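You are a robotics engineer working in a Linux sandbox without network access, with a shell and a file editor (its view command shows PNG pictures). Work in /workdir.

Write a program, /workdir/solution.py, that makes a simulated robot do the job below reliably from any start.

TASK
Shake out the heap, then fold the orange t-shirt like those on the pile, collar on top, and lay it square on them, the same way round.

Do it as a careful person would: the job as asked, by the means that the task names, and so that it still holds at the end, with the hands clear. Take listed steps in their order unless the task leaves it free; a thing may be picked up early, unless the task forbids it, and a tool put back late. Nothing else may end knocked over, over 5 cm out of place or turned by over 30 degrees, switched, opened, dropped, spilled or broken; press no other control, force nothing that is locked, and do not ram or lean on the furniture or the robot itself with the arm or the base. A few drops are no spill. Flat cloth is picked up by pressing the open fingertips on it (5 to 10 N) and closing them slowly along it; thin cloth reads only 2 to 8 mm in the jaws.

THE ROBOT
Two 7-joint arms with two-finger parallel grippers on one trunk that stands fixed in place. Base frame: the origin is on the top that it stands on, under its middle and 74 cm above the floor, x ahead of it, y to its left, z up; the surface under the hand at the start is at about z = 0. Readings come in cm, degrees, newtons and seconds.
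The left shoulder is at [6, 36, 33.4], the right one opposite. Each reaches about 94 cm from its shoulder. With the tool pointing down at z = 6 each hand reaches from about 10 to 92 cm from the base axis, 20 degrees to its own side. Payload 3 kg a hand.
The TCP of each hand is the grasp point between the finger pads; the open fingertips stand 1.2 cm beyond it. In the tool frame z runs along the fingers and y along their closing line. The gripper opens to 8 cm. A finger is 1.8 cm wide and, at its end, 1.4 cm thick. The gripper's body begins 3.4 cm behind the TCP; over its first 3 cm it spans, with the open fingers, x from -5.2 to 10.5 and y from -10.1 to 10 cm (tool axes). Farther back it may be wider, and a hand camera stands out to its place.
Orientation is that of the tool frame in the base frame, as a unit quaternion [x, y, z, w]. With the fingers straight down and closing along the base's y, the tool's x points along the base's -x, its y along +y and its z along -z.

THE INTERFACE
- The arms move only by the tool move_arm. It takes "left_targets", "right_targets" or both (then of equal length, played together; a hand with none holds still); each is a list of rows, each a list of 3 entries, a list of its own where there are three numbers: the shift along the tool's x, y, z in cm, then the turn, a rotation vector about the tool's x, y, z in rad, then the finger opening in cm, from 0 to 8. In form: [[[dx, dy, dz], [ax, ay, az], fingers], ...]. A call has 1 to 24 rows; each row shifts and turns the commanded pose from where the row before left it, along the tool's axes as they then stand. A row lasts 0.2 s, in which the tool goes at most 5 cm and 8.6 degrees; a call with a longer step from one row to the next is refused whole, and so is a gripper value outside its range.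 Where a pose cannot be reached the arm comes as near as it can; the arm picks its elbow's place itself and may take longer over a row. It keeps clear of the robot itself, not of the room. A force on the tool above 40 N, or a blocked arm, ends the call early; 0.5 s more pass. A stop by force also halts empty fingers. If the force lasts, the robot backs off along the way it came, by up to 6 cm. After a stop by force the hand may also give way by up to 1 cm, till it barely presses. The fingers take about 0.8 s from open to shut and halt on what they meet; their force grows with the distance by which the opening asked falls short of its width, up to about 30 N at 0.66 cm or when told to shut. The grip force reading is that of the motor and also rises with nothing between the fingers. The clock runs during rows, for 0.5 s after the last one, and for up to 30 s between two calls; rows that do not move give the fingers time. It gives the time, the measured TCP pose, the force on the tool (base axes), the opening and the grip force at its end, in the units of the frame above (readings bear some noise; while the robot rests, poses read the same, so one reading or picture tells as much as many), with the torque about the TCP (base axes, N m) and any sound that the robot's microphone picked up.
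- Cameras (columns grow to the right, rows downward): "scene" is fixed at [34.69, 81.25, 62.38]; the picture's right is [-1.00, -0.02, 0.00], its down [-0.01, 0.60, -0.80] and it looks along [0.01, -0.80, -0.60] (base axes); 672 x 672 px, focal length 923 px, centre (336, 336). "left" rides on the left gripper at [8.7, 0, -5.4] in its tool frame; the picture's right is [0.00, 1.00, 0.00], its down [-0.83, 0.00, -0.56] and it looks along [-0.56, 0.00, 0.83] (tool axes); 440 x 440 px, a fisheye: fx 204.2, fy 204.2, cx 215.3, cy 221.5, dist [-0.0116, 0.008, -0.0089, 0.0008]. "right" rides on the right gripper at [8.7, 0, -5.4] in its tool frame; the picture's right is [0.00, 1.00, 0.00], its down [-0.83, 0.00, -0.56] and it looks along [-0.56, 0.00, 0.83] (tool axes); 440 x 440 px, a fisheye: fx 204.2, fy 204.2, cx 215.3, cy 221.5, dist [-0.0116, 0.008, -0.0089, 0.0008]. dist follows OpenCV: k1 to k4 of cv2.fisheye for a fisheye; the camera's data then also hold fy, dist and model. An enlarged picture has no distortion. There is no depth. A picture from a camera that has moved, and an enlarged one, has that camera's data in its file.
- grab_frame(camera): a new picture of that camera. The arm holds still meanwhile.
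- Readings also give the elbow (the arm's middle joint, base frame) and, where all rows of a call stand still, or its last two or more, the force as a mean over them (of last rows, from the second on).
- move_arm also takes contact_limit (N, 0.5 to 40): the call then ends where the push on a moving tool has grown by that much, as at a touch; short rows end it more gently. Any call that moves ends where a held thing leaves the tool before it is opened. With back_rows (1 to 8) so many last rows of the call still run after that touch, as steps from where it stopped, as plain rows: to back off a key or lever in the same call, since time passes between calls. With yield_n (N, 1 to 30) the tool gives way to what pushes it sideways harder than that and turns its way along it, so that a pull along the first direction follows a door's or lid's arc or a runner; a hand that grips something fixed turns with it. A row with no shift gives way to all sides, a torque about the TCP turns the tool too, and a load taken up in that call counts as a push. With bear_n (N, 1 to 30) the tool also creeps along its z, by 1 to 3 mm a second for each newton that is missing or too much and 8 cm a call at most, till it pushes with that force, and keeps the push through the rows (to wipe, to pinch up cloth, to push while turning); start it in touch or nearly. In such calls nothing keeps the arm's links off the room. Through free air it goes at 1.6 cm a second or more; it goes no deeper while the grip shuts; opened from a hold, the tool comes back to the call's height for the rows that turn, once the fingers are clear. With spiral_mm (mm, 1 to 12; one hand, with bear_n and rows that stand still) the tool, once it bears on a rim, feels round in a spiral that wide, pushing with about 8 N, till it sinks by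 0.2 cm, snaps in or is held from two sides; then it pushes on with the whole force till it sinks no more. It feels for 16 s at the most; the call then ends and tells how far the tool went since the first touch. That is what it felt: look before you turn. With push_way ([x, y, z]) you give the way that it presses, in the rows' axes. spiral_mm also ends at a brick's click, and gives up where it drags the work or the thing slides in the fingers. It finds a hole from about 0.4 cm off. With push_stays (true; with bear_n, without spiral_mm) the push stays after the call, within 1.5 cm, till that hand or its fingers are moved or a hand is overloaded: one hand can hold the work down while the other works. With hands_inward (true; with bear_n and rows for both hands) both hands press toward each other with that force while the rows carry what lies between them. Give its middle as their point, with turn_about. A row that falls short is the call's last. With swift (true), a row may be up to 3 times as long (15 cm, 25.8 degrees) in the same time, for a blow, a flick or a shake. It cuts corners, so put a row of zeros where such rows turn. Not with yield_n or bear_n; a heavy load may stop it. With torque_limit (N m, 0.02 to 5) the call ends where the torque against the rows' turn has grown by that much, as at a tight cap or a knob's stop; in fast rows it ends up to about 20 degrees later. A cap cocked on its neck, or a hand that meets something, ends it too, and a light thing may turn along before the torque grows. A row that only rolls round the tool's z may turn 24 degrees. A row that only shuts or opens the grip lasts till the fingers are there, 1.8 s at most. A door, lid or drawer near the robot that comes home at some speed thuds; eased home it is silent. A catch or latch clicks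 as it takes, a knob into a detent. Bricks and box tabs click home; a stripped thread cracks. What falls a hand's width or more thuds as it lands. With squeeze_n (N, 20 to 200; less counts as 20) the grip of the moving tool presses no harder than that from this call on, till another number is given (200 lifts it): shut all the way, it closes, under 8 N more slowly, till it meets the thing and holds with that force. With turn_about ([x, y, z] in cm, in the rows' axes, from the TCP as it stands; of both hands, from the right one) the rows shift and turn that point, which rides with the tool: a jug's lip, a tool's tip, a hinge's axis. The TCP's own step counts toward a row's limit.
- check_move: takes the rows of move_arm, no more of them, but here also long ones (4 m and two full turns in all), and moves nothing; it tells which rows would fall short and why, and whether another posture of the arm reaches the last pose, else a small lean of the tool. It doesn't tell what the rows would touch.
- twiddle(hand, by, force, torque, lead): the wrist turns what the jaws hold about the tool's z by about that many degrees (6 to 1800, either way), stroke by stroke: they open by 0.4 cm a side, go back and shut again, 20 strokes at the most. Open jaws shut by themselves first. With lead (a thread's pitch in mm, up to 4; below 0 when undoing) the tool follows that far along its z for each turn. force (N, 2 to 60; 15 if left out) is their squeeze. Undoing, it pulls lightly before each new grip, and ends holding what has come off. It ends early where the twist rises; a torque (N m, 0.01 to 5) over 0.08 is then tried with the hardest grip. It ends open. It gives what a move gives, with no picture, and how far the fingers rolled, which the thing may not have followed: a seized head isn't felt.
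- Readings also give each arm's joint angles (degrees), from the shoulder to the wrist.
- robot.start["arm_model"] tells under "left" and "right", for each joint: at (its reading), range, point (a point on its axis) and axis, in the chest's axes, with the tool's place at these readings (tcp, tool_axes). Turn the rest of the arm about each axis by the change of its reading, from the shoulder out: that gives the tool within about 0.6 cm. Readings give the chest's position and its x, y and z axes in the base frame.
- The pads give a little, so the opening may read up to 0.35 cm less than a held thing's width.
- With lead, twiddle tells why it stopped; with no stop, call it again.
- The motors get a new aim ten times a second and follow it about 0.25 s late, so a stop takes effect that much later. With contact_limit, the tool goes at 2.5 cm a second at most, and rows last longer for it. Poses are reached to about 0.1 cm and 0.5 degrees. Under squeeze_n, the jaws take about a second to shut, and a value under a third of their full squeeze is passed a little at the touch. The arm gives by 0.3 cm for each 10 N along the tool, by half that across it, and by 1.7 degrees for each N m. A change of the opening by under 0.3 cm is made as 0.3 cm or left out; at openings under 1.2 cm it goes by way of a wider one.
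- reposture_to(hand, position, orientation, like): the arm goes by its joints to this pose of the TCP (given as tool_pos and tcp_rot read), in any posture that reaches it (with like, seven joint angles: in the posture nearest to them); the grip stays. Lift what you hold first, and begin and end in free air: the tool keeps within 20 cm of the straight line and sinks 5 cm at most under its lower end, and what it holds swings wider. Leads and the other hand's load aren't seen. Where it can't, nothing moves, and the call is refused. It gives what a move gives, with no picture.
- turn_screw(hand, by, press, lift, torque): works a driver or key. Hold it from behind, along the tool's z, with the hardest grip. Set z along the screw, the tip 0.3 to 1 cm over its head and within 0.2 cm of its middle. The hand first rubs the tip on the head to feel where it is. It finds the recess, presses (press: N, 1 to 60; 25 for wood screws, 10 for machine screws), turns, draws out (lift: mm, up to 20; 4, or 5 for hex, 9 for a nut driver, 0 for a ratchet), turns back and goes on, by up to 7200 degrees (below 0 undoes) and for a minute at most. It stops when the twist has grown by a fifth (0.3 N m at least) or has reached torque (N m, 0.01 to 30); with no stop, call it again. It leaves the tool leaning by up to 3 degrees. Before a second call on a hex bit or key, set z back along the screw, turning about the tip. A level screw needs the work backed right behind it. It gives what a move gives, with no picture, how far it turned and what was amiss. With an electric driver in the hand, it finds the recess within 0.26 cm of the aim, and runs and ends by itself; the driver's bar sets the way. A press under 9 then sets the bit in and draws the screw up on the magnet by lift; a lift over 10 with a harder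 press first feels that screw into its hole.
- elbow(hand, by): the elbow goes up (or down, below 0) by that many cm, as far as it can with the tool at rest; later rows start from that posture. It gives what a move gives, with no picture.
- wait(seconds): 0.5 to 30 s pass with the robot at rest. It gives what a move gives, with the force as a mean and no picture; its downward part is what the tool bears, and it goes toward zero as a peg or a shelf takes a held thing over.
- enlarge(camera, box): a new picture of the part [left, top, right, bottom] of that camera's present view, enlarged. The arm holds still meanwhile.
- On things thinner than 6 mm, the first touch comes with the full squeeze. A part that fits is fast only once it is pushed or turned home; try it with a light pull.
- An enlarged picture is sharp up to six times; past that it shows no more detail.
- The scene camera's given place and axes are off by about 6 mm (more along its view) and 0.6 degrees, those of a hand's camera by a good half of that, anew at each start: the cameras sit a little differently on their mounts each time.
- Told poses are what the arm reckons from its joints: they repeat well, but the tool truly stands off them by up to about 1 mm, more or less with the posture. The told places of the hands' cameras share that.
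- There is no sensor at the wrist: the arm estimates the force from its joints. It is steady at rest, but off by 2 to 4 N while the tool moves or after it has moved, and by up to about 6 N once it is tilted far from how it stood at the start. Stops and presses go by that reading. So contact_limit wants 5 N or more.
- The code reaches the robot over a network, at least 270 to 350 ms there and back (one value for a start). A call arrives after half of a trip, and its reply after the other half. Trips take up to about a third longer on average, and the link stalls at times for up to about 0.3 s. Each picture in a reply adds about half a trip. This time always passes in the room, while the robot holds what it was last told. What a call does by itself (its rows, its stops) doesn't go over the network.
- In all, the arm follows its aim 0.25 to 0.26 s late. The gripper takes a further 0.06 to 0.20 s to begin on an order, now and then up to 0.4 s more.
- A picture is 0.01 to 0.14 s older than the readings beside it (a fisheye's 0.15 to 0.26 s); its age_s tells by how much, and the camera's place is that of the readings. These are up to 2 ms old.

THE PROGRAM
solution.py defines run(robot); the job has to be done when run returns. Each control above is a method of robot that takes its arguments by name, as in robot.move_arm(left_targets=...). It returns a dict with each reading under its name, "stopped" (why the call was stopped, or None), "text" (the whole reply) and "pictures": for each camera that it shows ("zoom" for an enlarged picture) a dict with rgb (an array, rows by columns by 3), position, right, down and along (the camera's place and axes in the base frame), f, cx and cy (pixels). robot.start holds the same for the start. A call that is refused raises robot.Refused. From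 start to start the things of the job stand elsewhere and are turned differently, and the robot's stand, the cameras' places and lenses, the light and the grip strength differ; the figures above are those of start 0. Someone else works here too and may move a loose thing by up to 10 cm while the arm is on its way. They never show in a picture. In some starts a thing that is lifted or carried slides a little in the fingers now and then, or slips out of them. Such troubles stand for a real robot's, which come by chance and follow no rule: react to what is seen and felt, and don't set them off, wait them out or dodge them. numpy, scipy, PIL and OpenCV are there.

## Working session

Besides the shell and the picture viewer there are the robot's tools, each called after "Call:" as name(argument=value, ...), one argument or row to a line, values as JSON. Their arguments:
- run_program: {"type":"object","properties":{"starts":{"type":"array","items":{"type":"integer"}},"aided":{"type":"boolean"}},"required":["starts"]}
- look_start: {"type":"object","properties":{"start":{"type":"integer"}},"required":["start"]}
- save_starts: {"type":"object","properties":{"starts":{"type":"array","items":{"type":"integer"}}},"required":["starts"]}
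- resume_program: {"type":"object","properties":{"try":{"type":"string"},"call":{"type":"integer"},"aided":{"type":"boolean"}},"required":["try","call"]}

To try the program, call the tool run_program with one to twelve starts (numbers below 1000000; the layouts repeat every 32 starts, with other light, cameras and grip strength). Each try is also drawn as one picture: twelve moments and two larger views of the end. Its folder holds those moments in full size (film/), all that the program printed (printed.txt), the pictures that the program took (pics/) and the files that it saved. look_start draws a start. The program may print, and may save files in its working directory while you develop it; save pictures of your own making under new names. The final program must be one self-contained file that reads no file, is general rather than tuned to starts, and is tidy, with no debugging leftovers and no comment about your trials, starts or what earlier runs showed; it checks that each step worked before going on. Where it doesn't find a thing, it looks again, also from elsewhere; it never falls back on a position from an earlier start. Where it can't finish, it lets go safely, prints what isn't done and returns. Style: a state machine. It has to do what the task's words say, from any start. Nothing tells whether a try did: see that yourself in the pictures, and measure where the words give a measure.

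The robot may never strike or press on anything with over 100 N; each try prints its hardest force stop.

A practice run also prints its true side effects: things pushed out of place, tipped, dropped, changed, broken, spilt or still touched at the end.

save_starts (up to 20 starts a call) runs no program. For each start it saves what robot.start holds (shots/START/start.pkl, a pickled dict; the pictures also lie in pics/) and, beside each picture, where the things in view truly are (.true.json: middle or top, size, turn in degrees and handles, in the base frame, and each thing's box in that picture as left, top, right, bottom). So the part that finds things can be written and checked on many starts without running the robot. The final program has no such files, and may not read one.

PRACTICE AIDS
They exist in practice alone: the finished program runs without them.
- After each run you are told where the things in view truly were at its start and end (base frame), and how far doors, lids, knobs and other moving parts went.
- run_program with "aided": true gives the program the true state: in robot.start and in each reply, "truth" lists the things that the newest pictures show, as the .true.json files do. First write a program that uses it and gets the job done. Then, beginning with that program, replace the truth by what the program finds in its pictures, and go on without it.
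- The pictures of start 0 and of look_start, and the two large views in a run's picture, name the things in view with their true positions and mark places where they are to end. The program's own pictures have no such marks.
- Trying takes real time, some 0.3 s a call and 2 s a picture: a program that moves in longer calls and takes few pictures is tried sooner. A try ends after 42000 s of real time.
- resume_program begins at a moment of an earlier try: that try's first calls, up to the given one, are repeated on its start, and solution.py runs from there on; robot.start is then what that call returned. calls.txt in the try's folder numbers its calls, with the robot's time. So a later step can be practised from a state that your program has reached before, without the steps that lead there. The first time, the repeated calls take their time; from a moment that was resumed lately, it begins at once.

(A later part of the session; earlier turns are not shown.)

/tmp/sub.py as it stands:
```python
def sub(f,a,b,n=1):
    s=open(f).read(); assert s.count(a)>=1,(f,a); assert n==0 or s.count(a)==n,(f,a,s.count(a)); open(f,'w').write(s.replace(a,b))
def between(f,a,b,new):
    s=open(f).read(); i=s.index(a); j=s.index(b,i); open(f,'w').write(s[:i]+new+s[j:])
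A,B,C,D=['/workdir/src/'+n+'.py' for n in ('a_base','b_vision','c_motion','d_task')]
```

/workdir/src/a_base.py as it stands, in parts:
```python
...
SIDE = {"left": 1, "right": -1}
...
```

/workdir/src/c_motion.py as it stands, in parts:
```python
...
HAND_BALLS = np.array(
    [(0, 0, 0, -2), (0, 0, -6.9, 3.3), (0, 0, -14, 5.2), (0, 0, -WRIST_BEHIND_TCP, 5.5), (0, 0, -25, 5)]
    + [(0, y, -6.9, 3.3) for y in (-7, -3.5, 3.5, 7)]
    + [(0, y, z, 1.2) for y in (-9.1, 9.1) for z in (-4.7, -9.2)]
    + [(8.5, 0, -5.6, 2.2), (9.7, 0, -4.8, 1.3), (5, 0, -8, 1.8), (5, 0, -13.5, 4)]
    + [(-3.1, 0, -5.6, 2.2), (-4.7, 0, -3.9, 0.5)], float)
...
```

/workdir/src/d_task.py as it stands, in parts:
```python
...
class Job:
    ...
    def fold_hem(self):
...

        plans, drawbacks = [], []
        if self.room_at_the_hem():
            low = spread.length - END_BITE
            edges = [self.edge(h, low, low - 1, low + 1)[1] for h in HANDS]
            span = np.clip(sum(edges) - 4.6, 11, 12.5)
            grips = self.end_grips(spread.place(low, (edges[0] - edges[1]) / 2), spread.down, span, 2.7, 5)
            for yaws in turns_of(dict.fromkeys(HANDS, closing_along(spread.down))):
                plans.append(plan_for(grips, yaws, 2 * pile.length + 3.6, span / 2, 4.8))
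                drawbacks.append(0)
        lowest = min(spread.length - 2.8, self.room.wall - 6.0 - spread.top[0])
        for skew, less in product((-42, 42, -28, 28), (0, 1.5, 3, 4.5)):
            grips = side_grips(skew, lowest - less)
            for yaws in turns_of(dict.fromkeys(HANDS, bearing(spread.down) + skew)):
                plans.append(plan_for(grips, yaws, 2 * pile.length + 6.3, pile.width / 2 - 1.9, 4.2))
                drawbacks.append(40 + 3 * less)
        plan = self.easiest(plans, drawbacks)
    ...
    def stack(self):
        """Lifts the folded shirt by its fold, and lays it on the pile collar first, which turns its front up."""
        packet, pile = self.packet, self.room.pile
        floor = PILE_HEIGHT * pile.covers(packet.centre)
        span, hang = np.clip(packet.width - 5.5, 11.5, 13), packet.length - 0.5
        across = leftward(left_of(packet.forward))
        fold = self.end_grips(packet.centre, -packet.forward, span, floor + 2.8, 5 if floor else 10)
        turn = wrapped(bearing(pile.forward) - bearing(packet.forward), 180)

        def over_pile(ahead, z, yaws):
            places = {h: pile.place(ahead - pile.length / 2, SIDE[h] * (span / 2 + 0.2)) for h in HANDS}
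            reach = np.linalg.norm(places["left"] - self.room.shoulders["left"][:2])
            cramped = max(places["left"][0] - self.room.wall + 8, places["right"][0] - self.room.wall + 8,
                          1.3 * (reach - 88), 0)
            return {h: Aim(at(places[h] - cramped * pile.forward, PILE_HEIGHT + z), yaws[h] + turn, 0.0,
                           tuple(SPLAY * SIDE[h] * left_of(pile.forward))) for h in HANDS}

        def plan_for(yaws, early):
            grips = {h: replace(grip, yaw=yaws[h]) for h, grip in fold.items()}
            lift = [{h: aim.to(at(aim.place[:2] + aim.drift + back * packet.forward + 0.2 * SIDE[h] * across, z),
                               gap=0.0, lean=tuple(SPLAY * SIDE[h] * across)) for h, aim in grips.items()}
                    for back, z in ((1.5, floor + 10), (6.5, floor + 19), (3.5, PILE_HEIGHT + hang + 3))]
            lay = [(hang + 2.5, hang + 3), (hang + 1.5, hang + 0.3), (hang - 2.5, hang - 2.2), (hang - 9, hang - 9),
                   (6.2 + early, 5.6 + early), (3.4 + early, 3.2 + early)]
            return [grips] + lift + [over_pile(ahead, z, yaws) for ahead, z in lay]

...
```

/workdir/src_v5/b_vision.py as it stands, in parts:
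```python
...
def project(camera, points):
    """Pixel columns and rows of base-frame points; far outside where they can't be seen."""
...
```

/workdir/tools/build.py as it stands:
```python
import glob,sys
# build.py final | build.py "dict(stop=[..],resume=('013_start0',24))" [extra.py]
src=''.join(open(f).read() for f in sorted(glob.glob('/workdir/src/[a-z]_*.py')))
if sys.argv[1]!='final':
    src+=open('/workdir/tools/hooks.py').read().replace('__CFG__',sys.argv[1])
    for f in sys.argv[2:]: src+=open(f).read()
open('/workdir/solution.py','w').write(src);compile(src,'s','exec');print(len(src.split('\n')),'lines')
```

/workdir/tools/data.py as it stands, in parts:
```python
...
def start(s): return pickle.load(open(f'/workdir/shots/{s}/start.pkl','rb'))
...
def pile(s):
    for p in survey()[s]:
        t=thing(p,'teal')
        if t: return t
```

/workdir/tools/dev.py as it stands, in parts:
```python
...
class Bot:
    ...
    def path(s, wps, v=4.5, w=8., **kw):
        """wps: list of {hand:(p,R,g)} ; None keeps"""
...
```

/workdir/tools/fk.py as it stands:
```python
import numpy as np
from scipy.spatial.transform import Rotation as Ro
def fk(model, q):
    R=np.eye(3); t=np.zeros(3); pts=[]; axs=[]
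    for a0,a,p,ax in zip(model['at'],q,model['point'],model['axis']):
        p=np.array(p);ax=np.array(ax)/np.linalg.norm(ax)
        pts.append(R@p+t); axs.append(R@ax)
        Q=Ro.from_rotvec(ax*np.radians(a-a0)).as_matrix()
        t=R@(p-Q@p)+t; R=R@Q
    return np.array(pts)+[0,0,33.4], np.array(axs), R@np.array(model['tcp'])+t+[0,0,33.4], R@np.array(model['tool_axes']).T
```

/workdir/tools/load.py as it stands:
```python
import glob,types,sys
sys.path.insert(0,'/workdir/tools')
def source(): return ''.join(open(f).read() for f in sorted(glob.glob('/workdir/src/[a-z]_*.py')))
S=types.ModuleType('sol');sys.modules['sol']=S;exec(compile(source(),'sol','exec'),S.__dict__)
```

```bash
cd /workdir; for r in 025 026; do python3 tools/pinches.py $r stack | cut -c1-200; done
```

```text
stack       L 025_start352  95 ( 42.6,  6.5,2.6) drift 2.7 @-178 along -10 across  -5 gap 0.41 
stack       L 025_start366  93 ( 44.0, 15.3,2.1) drift 2.7 @-172 along -11 across  -4 gap 0.34 
stack       L 025_start374  96 ( 41.5,  4.0,2.6) drift 2.7 @-169 along -10 across  -3 gap 0.82 
stack       L 025_start359  89 ( 34.8,  4.8,2.7) drift 2.7 @-167 along -11 across  -3 gap 0.84 
stack       L 025_start368  99 ( 39.5, 11.4,2.1) drift 2.7 @-174 along -10 across   1 gap 0.82 
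stack       R 025_start368  99 ( 40.7, -2.2,2.2) drift 2.7 @-175 along  -9 across   6 gap 0.48 
stack       R 025_start359  89 ( 37.8, -8.6,2.0) drift 2.7 @-170 along  -9 across   7 gap 0.80 
stack       R 025_start352  95 ( 42.6, -7.0,2.0) drift 2.6 @ 176 along -10 across  10 gap 0.24 
stack       R 025_start374  96 ( 43.8, -9.4,2.1) drift 2.7 @-178 along -14 across  25 gap 0.70 
stack       R 025_start366  93 ( 45.2,  1.8,2.1) drift 2.7 @ 175 along -18 across  28 gap 0.68 
stack       L 026_start400  71 ( 36.7, 19.8,2.0) drift 2.8 @-178 along -11 across -19 gap 0.80 
stack       L 026_start398  78 ( 41.5, 21.1,2.2) drift 2.6 @ 177 along -10 across  -6 gap 0.38 
stack       L 026_start391  86 ( 37.4,  9.2,2.2) drift 2.6 @ 173 along  -9 across  -1 gap 0.35 
stack       L 026_start389  71 ( 33.1,  6.1,2.0) drift 2.5 @-176 along -10 across  -0 gap 0.83 
stack       L 026_start387  70 ( 38.9,  9.4,2.0) drift 2.6 @-172 along  -9 across   0 gap 0.76 
stack       L 026_start406  72 ( 37.7,  7.8,1.9) drift 2.7 @-172 along -10 across   1 gap 0.49 
stack       L 026_start386  91 ( 34.6,  8.6,1.9) drift 2.8 @-170 along -10 across   2 gap 0.42 
stack       L 026_start386 101 ( 35.9, 11.8,2.0) drift 2.6 @-162 along  -9 across   3 gap 0.33 
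stack       L 026_start394  73 ( 32.8, 10.5,2.1) drift 2.5 @ 174 along -11 across   4 gap 0.29 
stack       R 026_start391  86 ( 35.3, -5.0,2.2) drift 2.7 @ 169 along -10 across  -2 gap 0.90 
stack       R 026_start398  78 ( 40.5,  7.0,1.9) drift 2.6 @ 173 along -10 across   4 gap 0.78 
stack       R 026_start387  70 ( 40.7, -5.5,2.1) drift 2.7 @-173 along -10 across   6 gap 0.64 
stack       R 026_start389  71 ( 34.0, -9.0,2.2) drift 2.8 @ 179 along -15 across  19 gap 0.74 
stack       R 026_start406  72 ( 39.9, -6.9,2.3) drift 2.5 @-177 along -14 across  21 gap 0.65 
stack       R 026_start394  73 ( 31.8, -5.0,3.6) drift 2.8 @ 169 along -18 across  21 gap 0.58 
stack       R 026_start386 101 ( 40.8, -2.1,3.1) drift 2.6 @-165 along  -9 across  23 gap 0.00 
stack       R 026_start400  71 ( 36.6,  4.5,2.0) drift 2.6 @ 177 along -16 across  24 gap 0.75 
stack       R 026_start386  91 ( 38.2, -6.8,3.5) drift 2.8 @-177 along -16 across  41 gap 0.00 
```

```bash
cd /workdir; python3 - <<'EOF'
import sys;sys.path.insert(0,'tools')
from load import S
import pickle,numpy as np,cv2
from scipy.spatial.transform import Rotation as R
ims=[]
for s in (0,3,5,6):
    st=pickle.load(open(f'shots/{s}/start.pkl','rb'));cam=st['pictures']['scene']
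    for h in ('left','right'):
        p=np.array(st[h+'_tool_pos']);A=R.from_quat(st[h+'_tcp_rot']).as_matrix()
        u,v=S.project(cam,p+A@[0,0,-5]);d=(p-cam['position'])@cam['along']
        if not(60<u<610 and 60<v<610): continue
        half=int(cam['f']*14/d);im=cam['rgb'].copy();k=450/(2*half)
        M=np.array([[k,0,-(u-half)*k],[0,k,-(v-half)*k]]);im=cv2.warpAffine(im,M,(450,450),flags=cv2.INTER_CUBIC)
        for b in S.HAND_BALLS[[1,13,14,-2,-1]]:
            c=p+A@b[:3];uu,vv=S.project(cam,c);cv2.circle(im,(int((uu-u+half)*k),int((vv-v+half)*k)),int(b[3]*cam['f']/((c-cam['position'])@cam['along'])*k),(255,0,0),1)
        cv2.putText(im,f'{s} {h}',(5,20),0,.6,(255,255,0),2);ims.append(im)
print(len(ims));ims=(ims+[np.zeros_like(ims[0])]*6)[:6]
cv2.imwrite('viz/a.png',np.vstack([np.hstack(ims[:3]),np.hstack(ims[3:])])[...,::-1])
EOF
```

```text
6
```

View /workdir/viz/a.png

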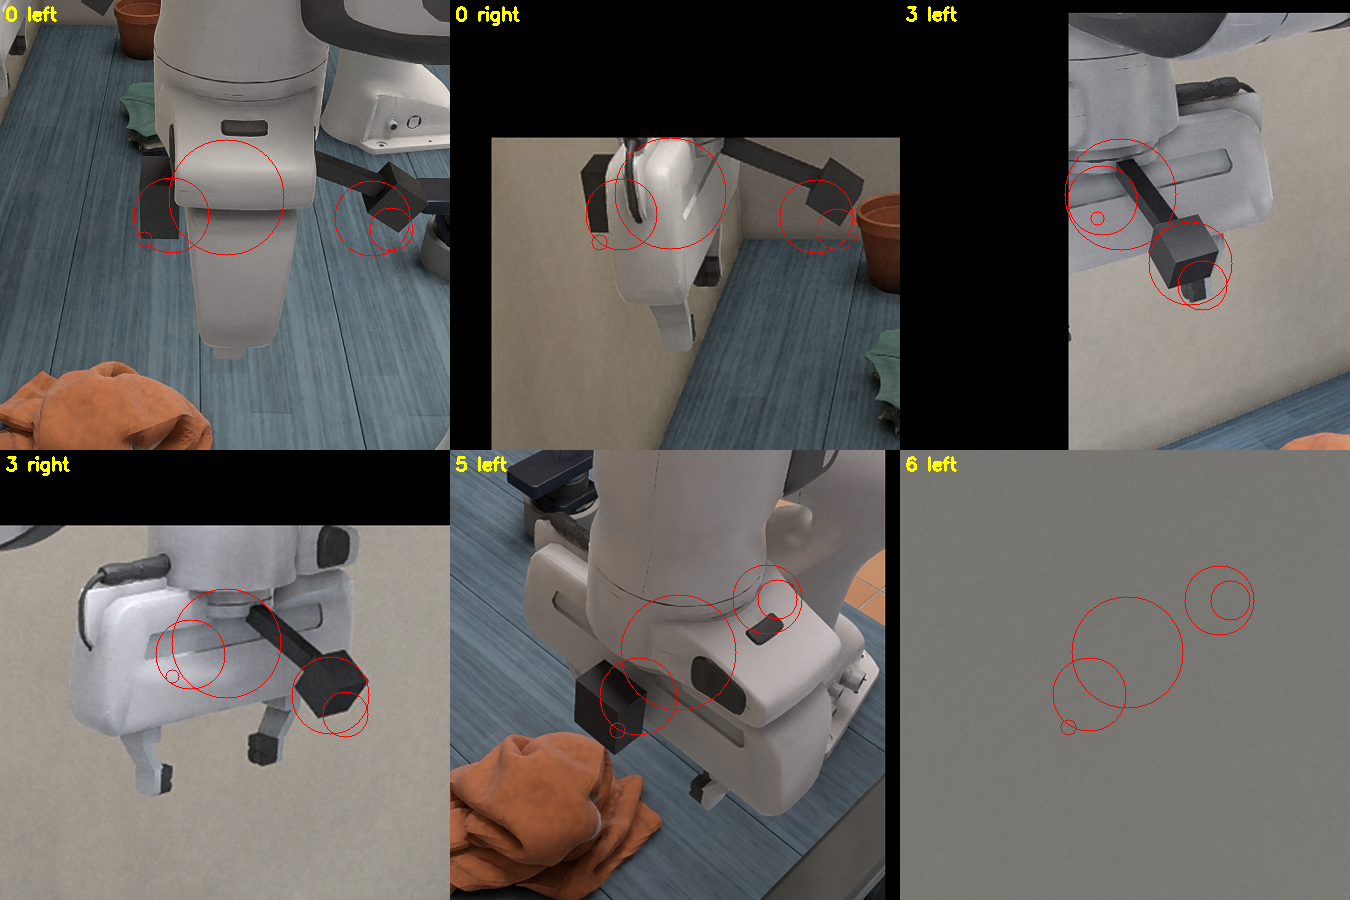

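```bash
cd /workdir; python3 - <<'EOF'
import sys;sys.path.insert(0,'/tmp')
from sub import *
sub(D,"np.clip(packet.width - 5.5, 11.5, 13)","np.clip(packet.width - 4.8, 12, 13.5)")
sub(D,"back * packet.forward + 0.2 * SIDE[h] * across","back * packet.forward + 0.4 * SIDE[h] * across")
sub(D,"SIDE[h] * (span / 2 + 0.2))","SIDE[h] * (span / 2 + 0.4))")
sub(D,"2 * pile.length + 3.6, span / 2, 4.8)","2 * pile.length + 3.6, span / 2 + 0.4, 4.8)")
EOF
cd tools; OMP_NUM_THREADS=1 python3 mock.py 3 29; cd ..
python3 tools/build.py "dict(stop=[],limit={'hang':1,'recover':4,'shake_open':3,'stack':3,'fold_side':5},real=5700)"
cp /tmp/sub.py tools/sub.py; cp -r src src_v6
```

```text
The shirt lies folded on the pile.
3 wall 75 ['stack', 'check'] 16 T 13.5 top 21,1 L 41  rl lr g39.0 END rows 586 calls 90 cpu 20 | _hem.pin.r(5,-35) _hem.rel.l(20,15) _hem.rel.r(20,-35) tack.pin.r(10,-45) tack.rel.r(-5,-30)
The shirt lies folded on the pile.
29 wall 50 ['stack', 'check'] 16 T 7.0 top 7,-1 L 40  rl l g32.8 side rows 583 calls 89 cpu 18 | hang.pin.l(15,-20) open.pin.l(0,-25) open.rel.l(-10,-20) open.rel.r(-10,20) over.rel.l(-20,-20) over.rel.r(-20,10) side.rel.l(-20,-15) _hem.pin.r(10,-25) _hem.rel.l(25,15) _hem.rel.r(30,-30) tack.pin.r(10,-50) tack.rel.l(15,20) tack.rel.r(15,-35)
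1424 lines
```

Call:
run_program(
  starts=[416,417,419,420,424,425,426,428,433,435,437,445],
  aided=true,
)

```text
start 416: the program ran to its end; ended at 301 s after 119 calls; force stops 1, the hardest at 92 N; side effects: none; picture: runs/027_start416/film.png
truly, at the start (base frame, cm): orange t-shirt middle [42.1, 31.9, 3.2], its own corners (two of the hem, then the upper outer ends) [[34.2, 28.2, 0.2], [40.9, 31.9, 0.1], [49.0, 23.4, 0.1], [34.6, 37.6, 0.1]], the middle of its top edge [51.4, 31.3, 0.2], 21% lying open
truly, at the end (base frame, cm): orange t-shirt middle [33.1, -34.6, 5.6], its own corners (two of the hem, then the upper outer ends) [[41.5, -29.4, 5.1], [39.6, -41.3, 4.9], [36.5, -34.0, 5.3], [37.7, -34.2, 6.4]], the middle of its top edge [45.3, -28.6, 3.0], 30% lying open; folded teal t-shirt middle [34.3, -35.7, 3.1], turned -80.0 degrees; folded white t-shirt middle [34.2, -34.7, 1.0], turned -82.0 degrees; flowerpot middle [43.0, -64.5, 4.5], turned -180.0 degrees
fold_hem: a pinch caught too little cloth
fold_hem: stopped in row 5 (right hand): the force on the tool passed its limit at 92 N (the readings are from after the stop); the commanded pose is now the measured one
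survey@0 inspect@6 hang@10 inspect@20 shake_open@24 inspect@33 turn_over@36 inspect_sides@47 fold_side@51 inspect_sides@58 fold_side@62 inspect_sides@69 fold_hem@72 recover@76 inspect_sides@79 fold_hem@82 recover@86 inspect_sides@89 fold_hem@93 inspect_packet@101 stack@108 check@116 hang@119 t 299.9 real 4577

start 417: the program ran to its end; ended at 266 s after 116 calls; force stops 1, the hardest at 50 N; side effects: none; picture: runs/027_start417/film.png
truly, at the start (base frame, cm): orange t-shirt middle [42.3, 29.1, 3.2], its own corners (two of the hem, then the upper outer ends) [[33.8, 27.2, 0.2], [41.1, 29.3, 0.1], [47.2, 19.2, 0.1], [36.2, 36.2, 0.1]], the middle of its top edge [51.2, 26.5, 0.2], 21% lying open
truly, at the end (base frame, cm): orange t-shirt middle [28.8, -38.1, 6.0], its own corners (two of the hem, then the upper outer ends) [[37.1, -36.0, 4.3], [37.6, -48.1, 4.6], [31.2, -37.4, 5.9], [33.4, -39.1, 6.0]], the middle of its top edge [40.2, -32.6, 4.8], 25% lying open; folded teal t-shirt middle [31.7, -38.0, 3.1], turned -92.0 degrees; folded white t-shirt middle [31.5, -37.9, 1.0], turned -95.0 degrees; flowerpot middle [43.0, -64.5, 4.5], turned 180.0 degrees; yellow peg middle [30.5, -60.5, 0.8], turned -10.0 degrees
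stack: a pinch caught too little cloth
survey@0 inspect@7 hang@11 inspect@21 shake_open@26 inspect@35 turn_over@38 inspect_sides@49 fold_side@52 inspect_sides@59 fold_side@62 inspect_sides@69 fold_hem@72 inspect_packet@80 stack@90 recover@94 inspect_packet@97 stack@102 check@110 hang@116 t 265.3 real 4111

start 419: the program ran to its end; ended at 286 s after 107 calls; force stops 0; side effects: none; picture: runs/027_start419/film.png
truly, at the start (base frame, cm): orange t-shirt middle [50.8, 26.2, 3.2], its own corners (two of the hem, then the upper outer ends) [[42.8, 22.7, 0.2], [49.6, 26.2, 0.1], [57.5, 17.4, 0.1], [43.6, 32.1, 0.1]], the middle of its top edge [60.1, 25.3, 0.2], 21% lying open
truly, at the end (base frame, cm): orange t-shirt middle [49.6, -36.4, 6.2], its own corners (two of the hem, then the upper outer ends) [[52.8, -30.6, 4.3], [50.9, -45.0, 4.3], [52.4, -34.2, 5.4], [52.4, -42.5, 7.1]], the middle of its top edge [60.4, -39.6, 4.3], 23% lying open; folded teal t-shirt middle [52.4, -36.4, 3.1], turned -103.0 degrees; folded white t-shirt middle [52.3, -36.3, 1.0], turned -105.0 degrees; flowerpot middle [53.0, -64.5, 4.5], turned 180.0 degrees
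The shirt lies folded on the pile.
survey@0 inspect@6 hang@9 inspect@18 shake_open@21 inspect@30 shake_open@33 inspect@43 turn_over@46 inspect_sides@57 fold_side@61 inspect_sides@68 fold_side@71 inspect_sides@79 fold_hem@82 inspect_packet@89 stack@95 check@103 t 285.0 real 4815

start 420: the program ran to its end; ended at 139 s after 66 calls; force stops 1, the hardest at 50 N; side effects: none; picture: runs/027_start420/film.png
truly, at the start (base frame, cm): orange t-shirt middle [48.4, 32.6, 3.2], its own corners (two of the hem, then the upper outer ends) [[39.8, 30.9, 0.2], [47.2, 32.9, 0.1], [53.1, 22.7, 0.1], [42.5, 39.9, 0.1]], the middle of its top edge [57.3, 29.9, 0.2], 20% lying open
truly, at the end (base frame, cm): orange t-shirt middle [13.9, 8.2, 1.7], its own corners (two of the hem, then the upper outer ends) [[11.6, 24.1, 1.1], [8.9, 11.0, 3.0], [6.5, -12.8, 1.2], [11.5, 15.6, 0.1]], the middle of its top edge [11.3, -0.5, 0.1], 28% lying open; folded teal t-shirt middle [42.1, -37.2, 3.1], turned -100.0 degrees; folded white t-shirt middle [41.9, -37.2, 1.0], turned -103.0 degrees
turn_over: a hand did not get to its place
recover: a hand did not get to its place
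shake_open: the hands have no room to take the shirt there
shake_open: the hands have no room to take the shirt there
survey@0 inspect@7 hang@11 inspect@21 shake_open@26 inspect@35 turn_over@38 recover@47 recover@49 inspect@52 shake_open@62 recover@62 inspect@62 shake_open@64 recover@64 inspect@64 shake_open@66 t 134.7 real 2213

start 424: the program ran to its end; ended at 241 s after 97 calls; force stops 0; side effects: none; picture: runs/027_start424/film.png
truly, at the start (base frame, cm): orange t-shirt middle [42.3, 37.8, 3.2], its own corners (two of the hem, then the upper outer ends) [[33.8, 35.8, 0.2], [41.1, 38.0, 0.1], [47.3, 28.0, 0.1], [36.1, 44.9, 0.1]], the middle of its top edge [51.2, 35.3, 0.2], 21% lying open
truly, at the end (base frame, cm): orange t-shirt middle [27.7, -36.8, 6.1], its own corners (two of the hem, then the upper outer ends) [[32.0, -32.7, 4.3], [33.2, -37.4, 4.3], [30.6, -38.0, 4.9], [30.3, -37.3, 6.2]], the middle of its top edge [39.2, -30.2, 4.3], 25% lying open; folded teal t-shirt middle [30.9, -36.0, 3.1], turned -71.0 degrees; folded white t-shirt middle [30.7, -35.4, 1.0], turned -74.0 degrees; yellow peg middle [35.5, -55.5, 0.8], turned -10.0 degrees; flowerpot middle [48.0, -59.5, 4.5], turned 180.0 degrees
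The shirt lies folded on the pile.
survey@0 inspect@6 hang@9 inspect@18 shake_open@21 inspect@30 turn_over@34 inspect_sides@45 fold_side@49 inspect_sides@56 fold_side@59 inspect_sides@66 fold_hem@69 inspect_packet@76 stack@83 check@93 t 239.8 real 4008

start 425: the program ran to its end; ended at 252 s after 106 calls; force stops 0; side effects: none; picture: runs/027_start425/film.png
truly, at the start (base frame, cm): orange t-shirt middle [30.5, 31.9, 3.2], its own corners (two of the hem, then the upper outer ends) [[22.9, 27.6, 0.2], [29.3, 31.8, 0.1], [38.0, 23.9, 0.1], [22.6, 37.0, 0.1]], the middle of its top edge [39.8, 32.0, 0.2], 21% lying open
truly, at the end (base frame, cm): orange t-shirt middle [31.8, -1.9, 1.5], its own corners (two of the hem, then the upper outer ends) [[44.2, 1.4, 0.3], [38.6, -4.1, 0.6], [27.9, -1.6, 2.8], [25.9, -1.0, 1.4]], the middle of its top edge [15.9, -2.9, 0.2], 34% lying open; folded teal t-shirt middle [30.9, -42.1, 3.1], turned -70.0 degrees; folded white t-shirt middle [30.6, -41.6, 1.0], turned -72.0 degrees
survey@0 inspect@6 hang@10 inspect@20 shake_open@24 inspect@33 turn_over@36 inspect_sides@47 fold_side@51 inspect_sides@59 fold_side@62 inspect_sides@69 fold_side@72 inspect_sides@79 fold_side@82 inspect_sides@89 fold_hem@92 inspect_packet@99 hang@106 t 250.3 real 4018

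start 426: the program ran to its end; ended at 317 s after 123 calls; force stops 0; side effects: none; picture: runs/027_start426/film.png
truly, at the start (base frame, cm): orange t-shirt middle [31.2, 38.5, 3.2], its own corners (two of the hem, then the upper outer ends) [[22.8, 35.8, 0.2], [29.9, 38.6, 0.1], [37.0, 29.2, 0.1], [24.5, 45.0, 0.1]], the middle of its top edge [40.3, 36.8, 0.2], 20% lying open
truly, at the end (base frame, cm): orange t-shirt middle [30.3, -38.0, 6.0], its own corners (two of the hem, then the upper outer ends) [[18.6, -39.1, 5.5], [33.2, -38.1, 4.8], [33.5, -35.7, 4.3], [35.8, -37.5, 5.3]], the middle of its top edge [43.0, -31.4, 4.3], 28% lying open; folded teal t-shirt middle [33.1, -36.6, 3.1], turned -71.0 degrees; folded white t-shirt middle [32.9, -36.0, 1.0], turned -74.0 degrees; flowerpot middle [38.0, -59.5, 4.5], turned 180.0 degrees; yellow peg middle [25.5, -55.5, 0.8], turned -10.0 degrees
fold_hem: a pinch caught too little cloth
survey@0 inspect@7 hang@10 inspect@20 shake_open@24 inspect@33 shake_open@36 inspect@45 turn_over@48 inspect_sides@59 fold_side@62 inspect_sides@70 fold_side@73 inspect_sides@80 fold_hem@83 recover@88 inspect_sides@91 fold_hem@95 inspect_packet@103 stack@112 check@120 hang@123 t 315.5 real 4960

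start 428: the program ran to its end; ended at 283 s after 110 calls; force stops 0; side effects: none; picture: runs/027_start428/film.png
truly, at the start (base frame, cm): orange t-shirt middle [48.2, 23.1, 3.2], its own corners (two of the hem, then the upper outer ends) [[39.7, 25.1, 0.2], [47.2, 23.9, 0.1], [48.4, 12.1, 0.1], [45.9, 32.2, 0.1]], the middle of its top edge [55.2, 16.9, 0.2], 21% lying open
truly, at the end (base frame, cm): orange t-shirt middle [44.4, -46.1, 6.2], its own corners (two of the hem, then the upper outer ends) [[50.8, -43.1, 4.3], [49.3, -45.3, 4.3], [44.2, -44.2, 5.8], [46.6, -44.8, 7.7]], the middle of its top edge [53.5, -42.2, 4.3], 21% lying open; folded teal t-shirt middle [47.0, -46.6, 3.1], turned -83.0 degrees; folded white t-shirt middle [47.0, -45.8, 1.0], turned -85.0 degrees; flowerpot middle [53.0, -64.5, 4.5], turned -180.0 degrees; yellow peg middle [40.5, -60.5, 0.8], turned -10.0 degrees; pink peg middle [41.0, -67.5, 0.8], turned 10.0 degrees
stack: a pinch caught too little cloth
survey@0 inspect@6 hang@9 inspect@19 shake_open@23 inspect@32 turn_over@35 inspect_sides@46 fold_side@50 inspect_sides@57 fold_side@60 inspect_sides@68 fold_hem@71 inspect_packet@78 stack@86 recover@90 inspect_packet@93 stack@99 check@107 hang@110 t 281.4 real 4462

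start 433: the program ran to its end; ended at 255 s after 106 calls; force stops 0; side effects: none; picture: runs/027_start433/film.png
truly, at the start (base frame, cm): orange t-shirt middle [37.1, 32.5, 3.2], its own corners (two of the hem, then the upper outer ends) [[29.8, 27.8, 0.2], [35.9, 32.3, 0.1], [45.1, 24.9, 0.1], [29.0, 37.1, 0.1]], the middle of its top edge [46.4, 33.1, 0.2], 21% lying open
truly, at the end (base frame, cm): orange t-shirt middle [35.6, -43.4, 6.1], its own corners (two of the hem, then the upper outer ends) [[44.0, -43.8, 4.3], [38.1, -51.8, 5.3], [40.2, -43.3, 6.0], [38.7, -46.5, 5.5]], the middle of its top edge [44.4, -46.9, 4.3], 22% lying open; folded teal t-shirt middle [36.6, -43.4, 3.1], turned -119.0 degrees; folded white t-shirt middle [36.4, -42.6, 1.0], turned -122.0 degrees; flowerpot middle [43.0, -64.5, 4.5], turned 180.0 degrees; yellow peg middle [30.5, -60.5, 0.8], turned -10.0 degrees
stack: a pinch caught too little cloth
survey@0 inspect@6 hang@9 inspect@18 shake_open@21 inspect@30 turn_over@33 inspect_sides@44 fold_side@49 inspect_sides@56 fold_side@59 inspect_sides@66 fold_hem@69 inspect_packet@76 stack@82 recover@86 inspect_packet@89 stack@94 check@102 hang@106 t 254.4 real 4219

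start 435: the program ran to its end; ended at 251 s after 95 calls; force stops 0; side effects: none; picture: runs/027_start435/film.png
truly, at the start (base frame, cm): orange t-shirt middle [42.6, 32.5, 3.2], its own corners (two of the hem, then the upper outer ends) [[34.2, 30.1, 0.2], [41.4, 32.7, 0.1], [48.1, 23.0, 0.1], [36.1, 39.2, 0.1]], the middle of its top edge [51.7, 30.5, 0.2], 21% lying open
truly, at the end (base frame, cm): orange t-shirt middle [43.7, -40.4, 6.1], its own corners (two of the hem, then the upper outer ends) [[44.9, -33.2, 4.3], [52.2, -45.1, 5.8], [49.3, -39.9, 4.7], [47.6, -37.3, 6.5]], the middle of its top edge [55.8, -37.2, 4.3], 25% lying open; folded teal t-shirt middle [45.7, -39.9, 3.1], turned -81.0 degrees; folded white t-shirt middle [45.7, -39.0, 1.0], turned -83.0 degrees; flowerpot middle [43.0, -64.5, 4.5], turned -180.0 degrees
The shirt lies folded on the pile.
survey@0 inspect@6 hang@9 inspect@19 shake_open@22 inspect@31 turn_over@34 inspect_sides@45 fold_side@49 inspect_sides@56 fold_side@59 inspect_sides@66 fold_hem@69 inspect_packet@78 stack@84 check@92 t 249.8 real 4383

start 437: the program ran to its end; ended at 183 s after 74 calls; force stops 0; side effects: none; picture: runs/027_start437/film.png
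truly, at the start (base frame, cm): orange t-shirt middle [35.5, 41.3, 3.2], its own corners (two of the hem, then the upper outer ends) [[27.2, 38.6, 0.2], [34.2, 41.4, 0.1], [41.3, 32.0, 0.1], [28.7, 47.8, 0.1]], the middle of its top edge [44.6, 39.6, 0.2], 21% lying open
truly, at the end (base frame, cm): orange t-shirt middle [43.3, 5.5, 0.7], its own corners (two of the hem, then the upper outer ends) [[35.4, 19.1, 1.7], [39.1, -11.1, 2.3], [38.7, -16.3, 0.1], [37.2, 21.8, 1.8]], the middle of its top edge [29.9, 7.0, 1.0], 54% lying open; folded teal t-shirt middle [32.8, -34.4, 3.1], turned -75.0 degrees; folded white t-shirt middle [32.7, -33.5, 1.0], turned -78.0 degrees
turn_over: a hand did not get to its place
survey@0 inspect@6 hang@9 inspect@18 shake_open@21 inspect@30 turn_over@33 recover@41 inspect@45 turn_over@55 inspect_sides@69 hang@74 t 182.0 real 2908

start 445: the program ran to its end; ended at 409 s after 178 calls; force stops 0; side effects: none; picture: runs/027_start445/film.png
truly, at the start (base frame, cm): orange t-shirt middle [28.1, 33.0, 3.2], its own corners (two of the hem, then the upper outer ends) [[19.4, 32.9, 0.2], [27.0, 33.5, 0.1], [30.9, 22.4, 0.1], [23.7, 41.3, 0.1]], the middle of its top edge [36.3, 28.7, 0.2], 21% lying open
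truly, at the end (base frame, cm): orange t-shirt middle [28.5, 2.1, 1.7], its own corners (two of the hem, then the upper outer ends) [[36.4, 7.3, 1.3], [39.0, -0.8, 0.1], [26.3, 0.6, 1.9], [25.2, 5.0, 1.5]], the middle of its top edge [12.2, 0.7, 0.2], 30% lying open; folded teal t-shirt middle [33.2, -42.5, 3.1], turned -99.0 degrees; folded white t-shirt middle [33.0, -42.7, 1.0], turned -102.0 degrees
fold_hem: a pinch caught too little cloth
fold_hem: a pinch caught too little cloth
survey@0 inspect@6 hang@9 inspect@19 shake_open@23 inspect@32 shake_open@36 inspect@46 turn_over@51 inspect_sides@63 fold_side@67 inspect_sides@76 fold_side@79 inspect_sides@87 fold_side@90 inspect_sides@97 fold_side@100 inspect_sides@107 fold_hem@111 recover@115 inspect_sides@118 fold_hem@121 recover@126 inspect_sides@129 fold_hem@133 inspect_packet@140 inspect_sides@145 fold_hem@147 inspect_packet@155 inspect_sides@163 fold_hem@165 inspect_packet@172 hang@178 t 407.6 real 5240
```

```bash
cd /workdir; python3 tools/final.py 027 s=13 per=4; for s in 416 417 419 424 426 428 433 435; do echo "# $s"; grep -A4 "== check\|== inspect_packet" runs/027_start$s/notes.txt | grep "packet Box\|excess\|open" | cut -c1-150 | paste - - - | sed 's/Box(centre=//; s/forward=//' ; done
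```

```text
(832, 1560, 3)
# 416
   packet ([27.5,  2.2]), ([-1. ,  0.2]), length=(21.45), width=(18.54))	   excess 1.0 off [ 0.9 38.4] turn 159.6 pile 21.7 17.6 sun False	   open 0.26 top 5.6 neck [17.2, 3.0, 0.5]
   packet ([ 34.9, -34.3]), ([1. , 0.3]), length=(23.32), width=(19.04))	   excess 1.0 off [0.7 1.1] turn 4.0 pile 21.7 17.6 sun [-13.    2.9]	   open 0.3 top 8.2 neck [45.3, -28.6, 3.0]
# 417
   packet ([23.4,  1.7]), ([-1. ,  0.1]), length=(19.57), width=(16.58))	   excess 0.7 off [-7.5 40. ] turn 173.8 pile 21.2 17.1 sun False	   open 0.22 top 5.9 neck [14.4, 2.9, 0.2]
   packet ([22.3,  2. ]), ([-1. ,  0.1]), length=(19.12), width=(16.28))	   excess 0.3 off [-8.6 40.3] turn 176.7 pile 21.2 17.1 sun False	   open 0.21 top 6.1 neck [13.6, 2.9, 0.2]
   packet ([ 30.5, -38.5]), ([1. , 0.1]), length=(21.18), width=(17.15))	   excess 2.5 off [-0.6 -0.2] turn 2.9 pile 21.2 17.1 sun [-13.5   2.5]	   open 0.25 top 9.6 neck [40.2, -32.6, 4.8]
# 419
   packet ([36.1,  3.3]), ([-1. , -0.2]), length=(22.86), width=(16.32))	   excess 0.7 off [-23.3  36.4] turn -160.0 pile 21.4 17.4 sun False	   open 0.24 top 6.6 neck [25.6, 1.7, 0.2]
   packet ([ 51.2, -37.3]), ([ 1. , -0.2]), length=(21.86), width=(16.39))	   excess 0.7 off [-0.8 -0.5] turn -3.3 pile 21.4 17.4 sun [-12.1  -0.9]	   open 0.23 top 9.1 neck [60.4, -39.6, 4.3]
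# 424
   packet ([29.9,  1.1]), ([-1. , -0.1]), length=(21.67), width=(17.08))	   excess 0.3 off [12.5 35.4] turn -198.1 pile 21.8 17.7 sun False	   open 0.25 top 7.8 neck [19.5, 0.8, 0.3]
   packet ([ 29.6, -36.1]), ([0.9, 0.4]), length=(22.80), width=(16.62))	   excess 0.8 off [-1.1  0.7] turn 4.3 pile 21.8 17.7 sun [-12.9   1. ]	   open 0.25 top 9.3 neck [39.2, -30.2, 4.3]
# 426
   packet ([23.2, -0. ]), ([-1., -0.]), length=(21.39), width=(16.62))	   excess 0.5 off [ 3.6 38.5] turn -199.0 pile 21.1 17.2 sun False	   open 0.25 top 6.4 neck [12.1, 0.1, 0.2]
   packet ([ 33.1, -37.4]), ([0.9, 0.4]), length=(23.89), width=(16.50))	   excess 2.9 off [-0.2  0. ] turn 0.7 pile 21.1 17.2 sun [-13.1   0.6]	   open 0.28 top 10.1 neck [43.0, -31.4, 4.3]
# 428
   packet ([31.2,  1. ]), ([-1.,  0.]), length=(21.23), width=(15.61))	   excess 0.3 off [-8.3 49.5] turn 169.6 pile 21.0 17.0 sun False	   open 0.24 top 4.5 neck [21.2, 1.9, 0.2]
   packet ([31. ,  1.3]), ([-1., -0.]), length=(20.80), width=(15.65))	   excess 0.3 off [-8.6 49.8] turn -186.8 pile 21.0 17.0 sun False	   open 0.23 top 4.7 neck [21.0, 1.7, 0.2]
   packet ([ 46.1, -45.6]), ([1. , 0.2]), length=(20.73), width=(14.43))	   excess 0.9 off [-0.9  1.1] turn 4.3 pile 21.0 17.0 sun [-12.   1.]	   open 0.21 top 9.4 neck [53.5, -42.2, 4.3]
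# 433
   packet ([22.1,  2. ]), ([-1. ,  0.1]), length=(21.45), width=(15.39))	   excess 0.3 off [-33.9  34. ] turn 204.0 pile 21.3 17.3 sun False	   open 0.22 top 5.0 neck [13.1, 2.6, 0.2]
   packet ([21.3,  2.4]), ([-1.,  0.]), length=(21.04), width=(15.52))	   excess 0.4 off [-34.7  34. ] turn 205.1 pile 21.3 17.3 sun False	   open 0.22 top 4.7 neck [12.6, 2.7, 0.2]
   packet ([ 36.3, -44.2]), ([ 0.9, -0.5]), length=(19.94), width=(15.82))	   excess 1.0 off [-0.  -0.5] turn -2.7 pile 21.3 17.3 sun [-11.5   1.3]	   open 0.22 top 9.1 neck [44.4, -46.9, 4.3]
# 435
   packet ([27.8, -0.3]), ([-1., -0.]), length=(21.15), width=(17.84))	   excess 0.5 off [-9.7 42.3] turn -190.7 pile 21.8 17.7 sun False	   open 0.24 top 6.2 neck [17.6, -2.3, 0.3]
   packet ([ 45.9, -39.8]), ([1. , 0.2]), length=(22.65), width=(16.97))	   excess 0.7 off [ 0.2 -0.1] turn 2.9 pile 21.8 17.7 sun [-13.5   0. ]	   open 0.25 top 9.0 neck [55.8, -37.2, 4.3]
```

View /workdir/viz/a.png

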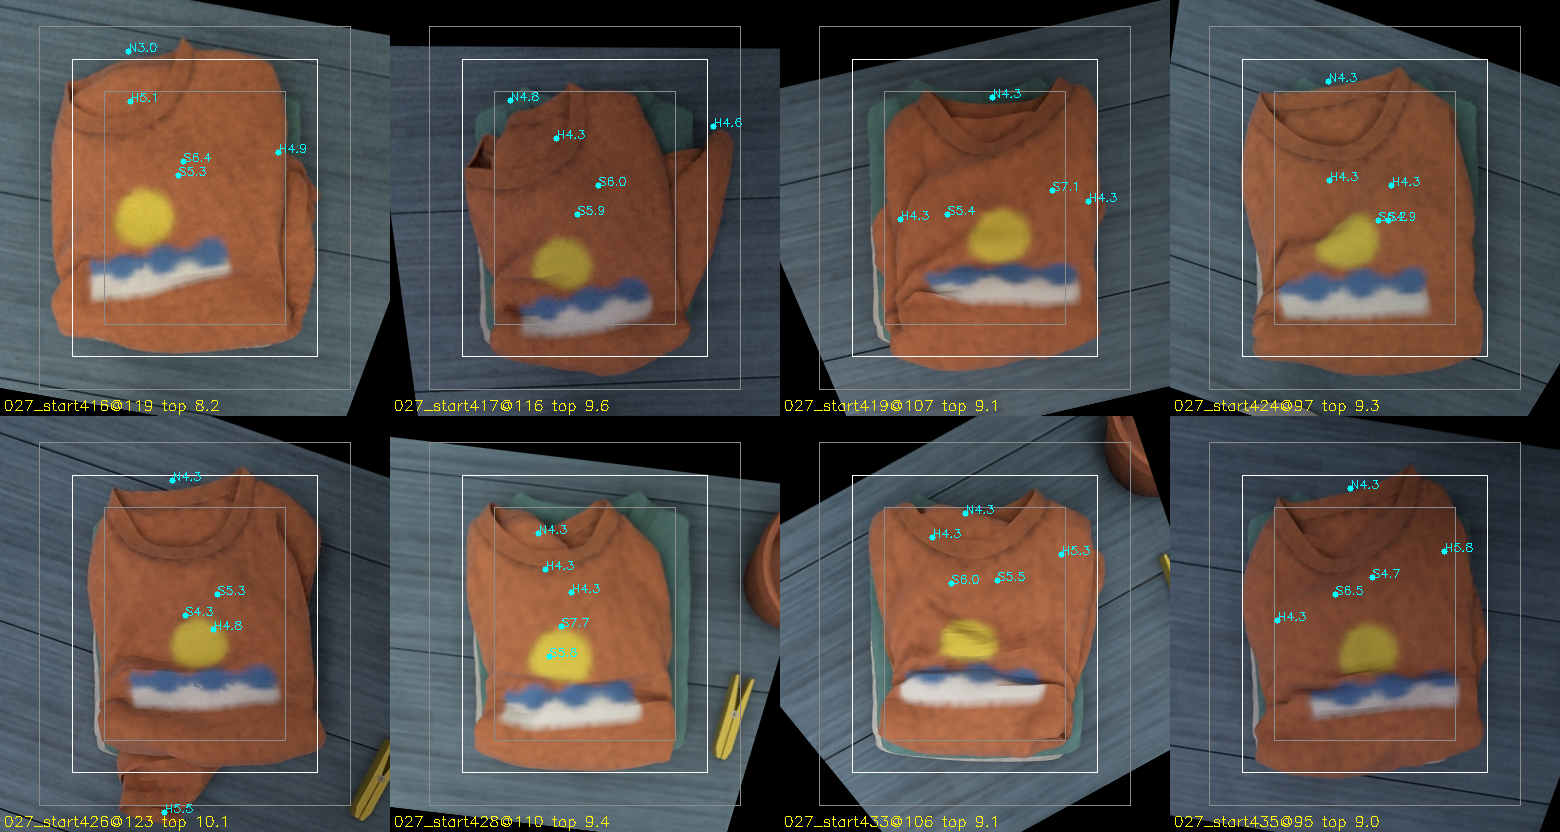

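```bash
cd /workdir; python3 tools/rows.py 027 416 417 419 424 426 428 s=5.0 box=4,68,-27,29 tags=inspect_sides,inspect_packet per=7 grid=0
```

```text
(1920, 1680, 3)
```

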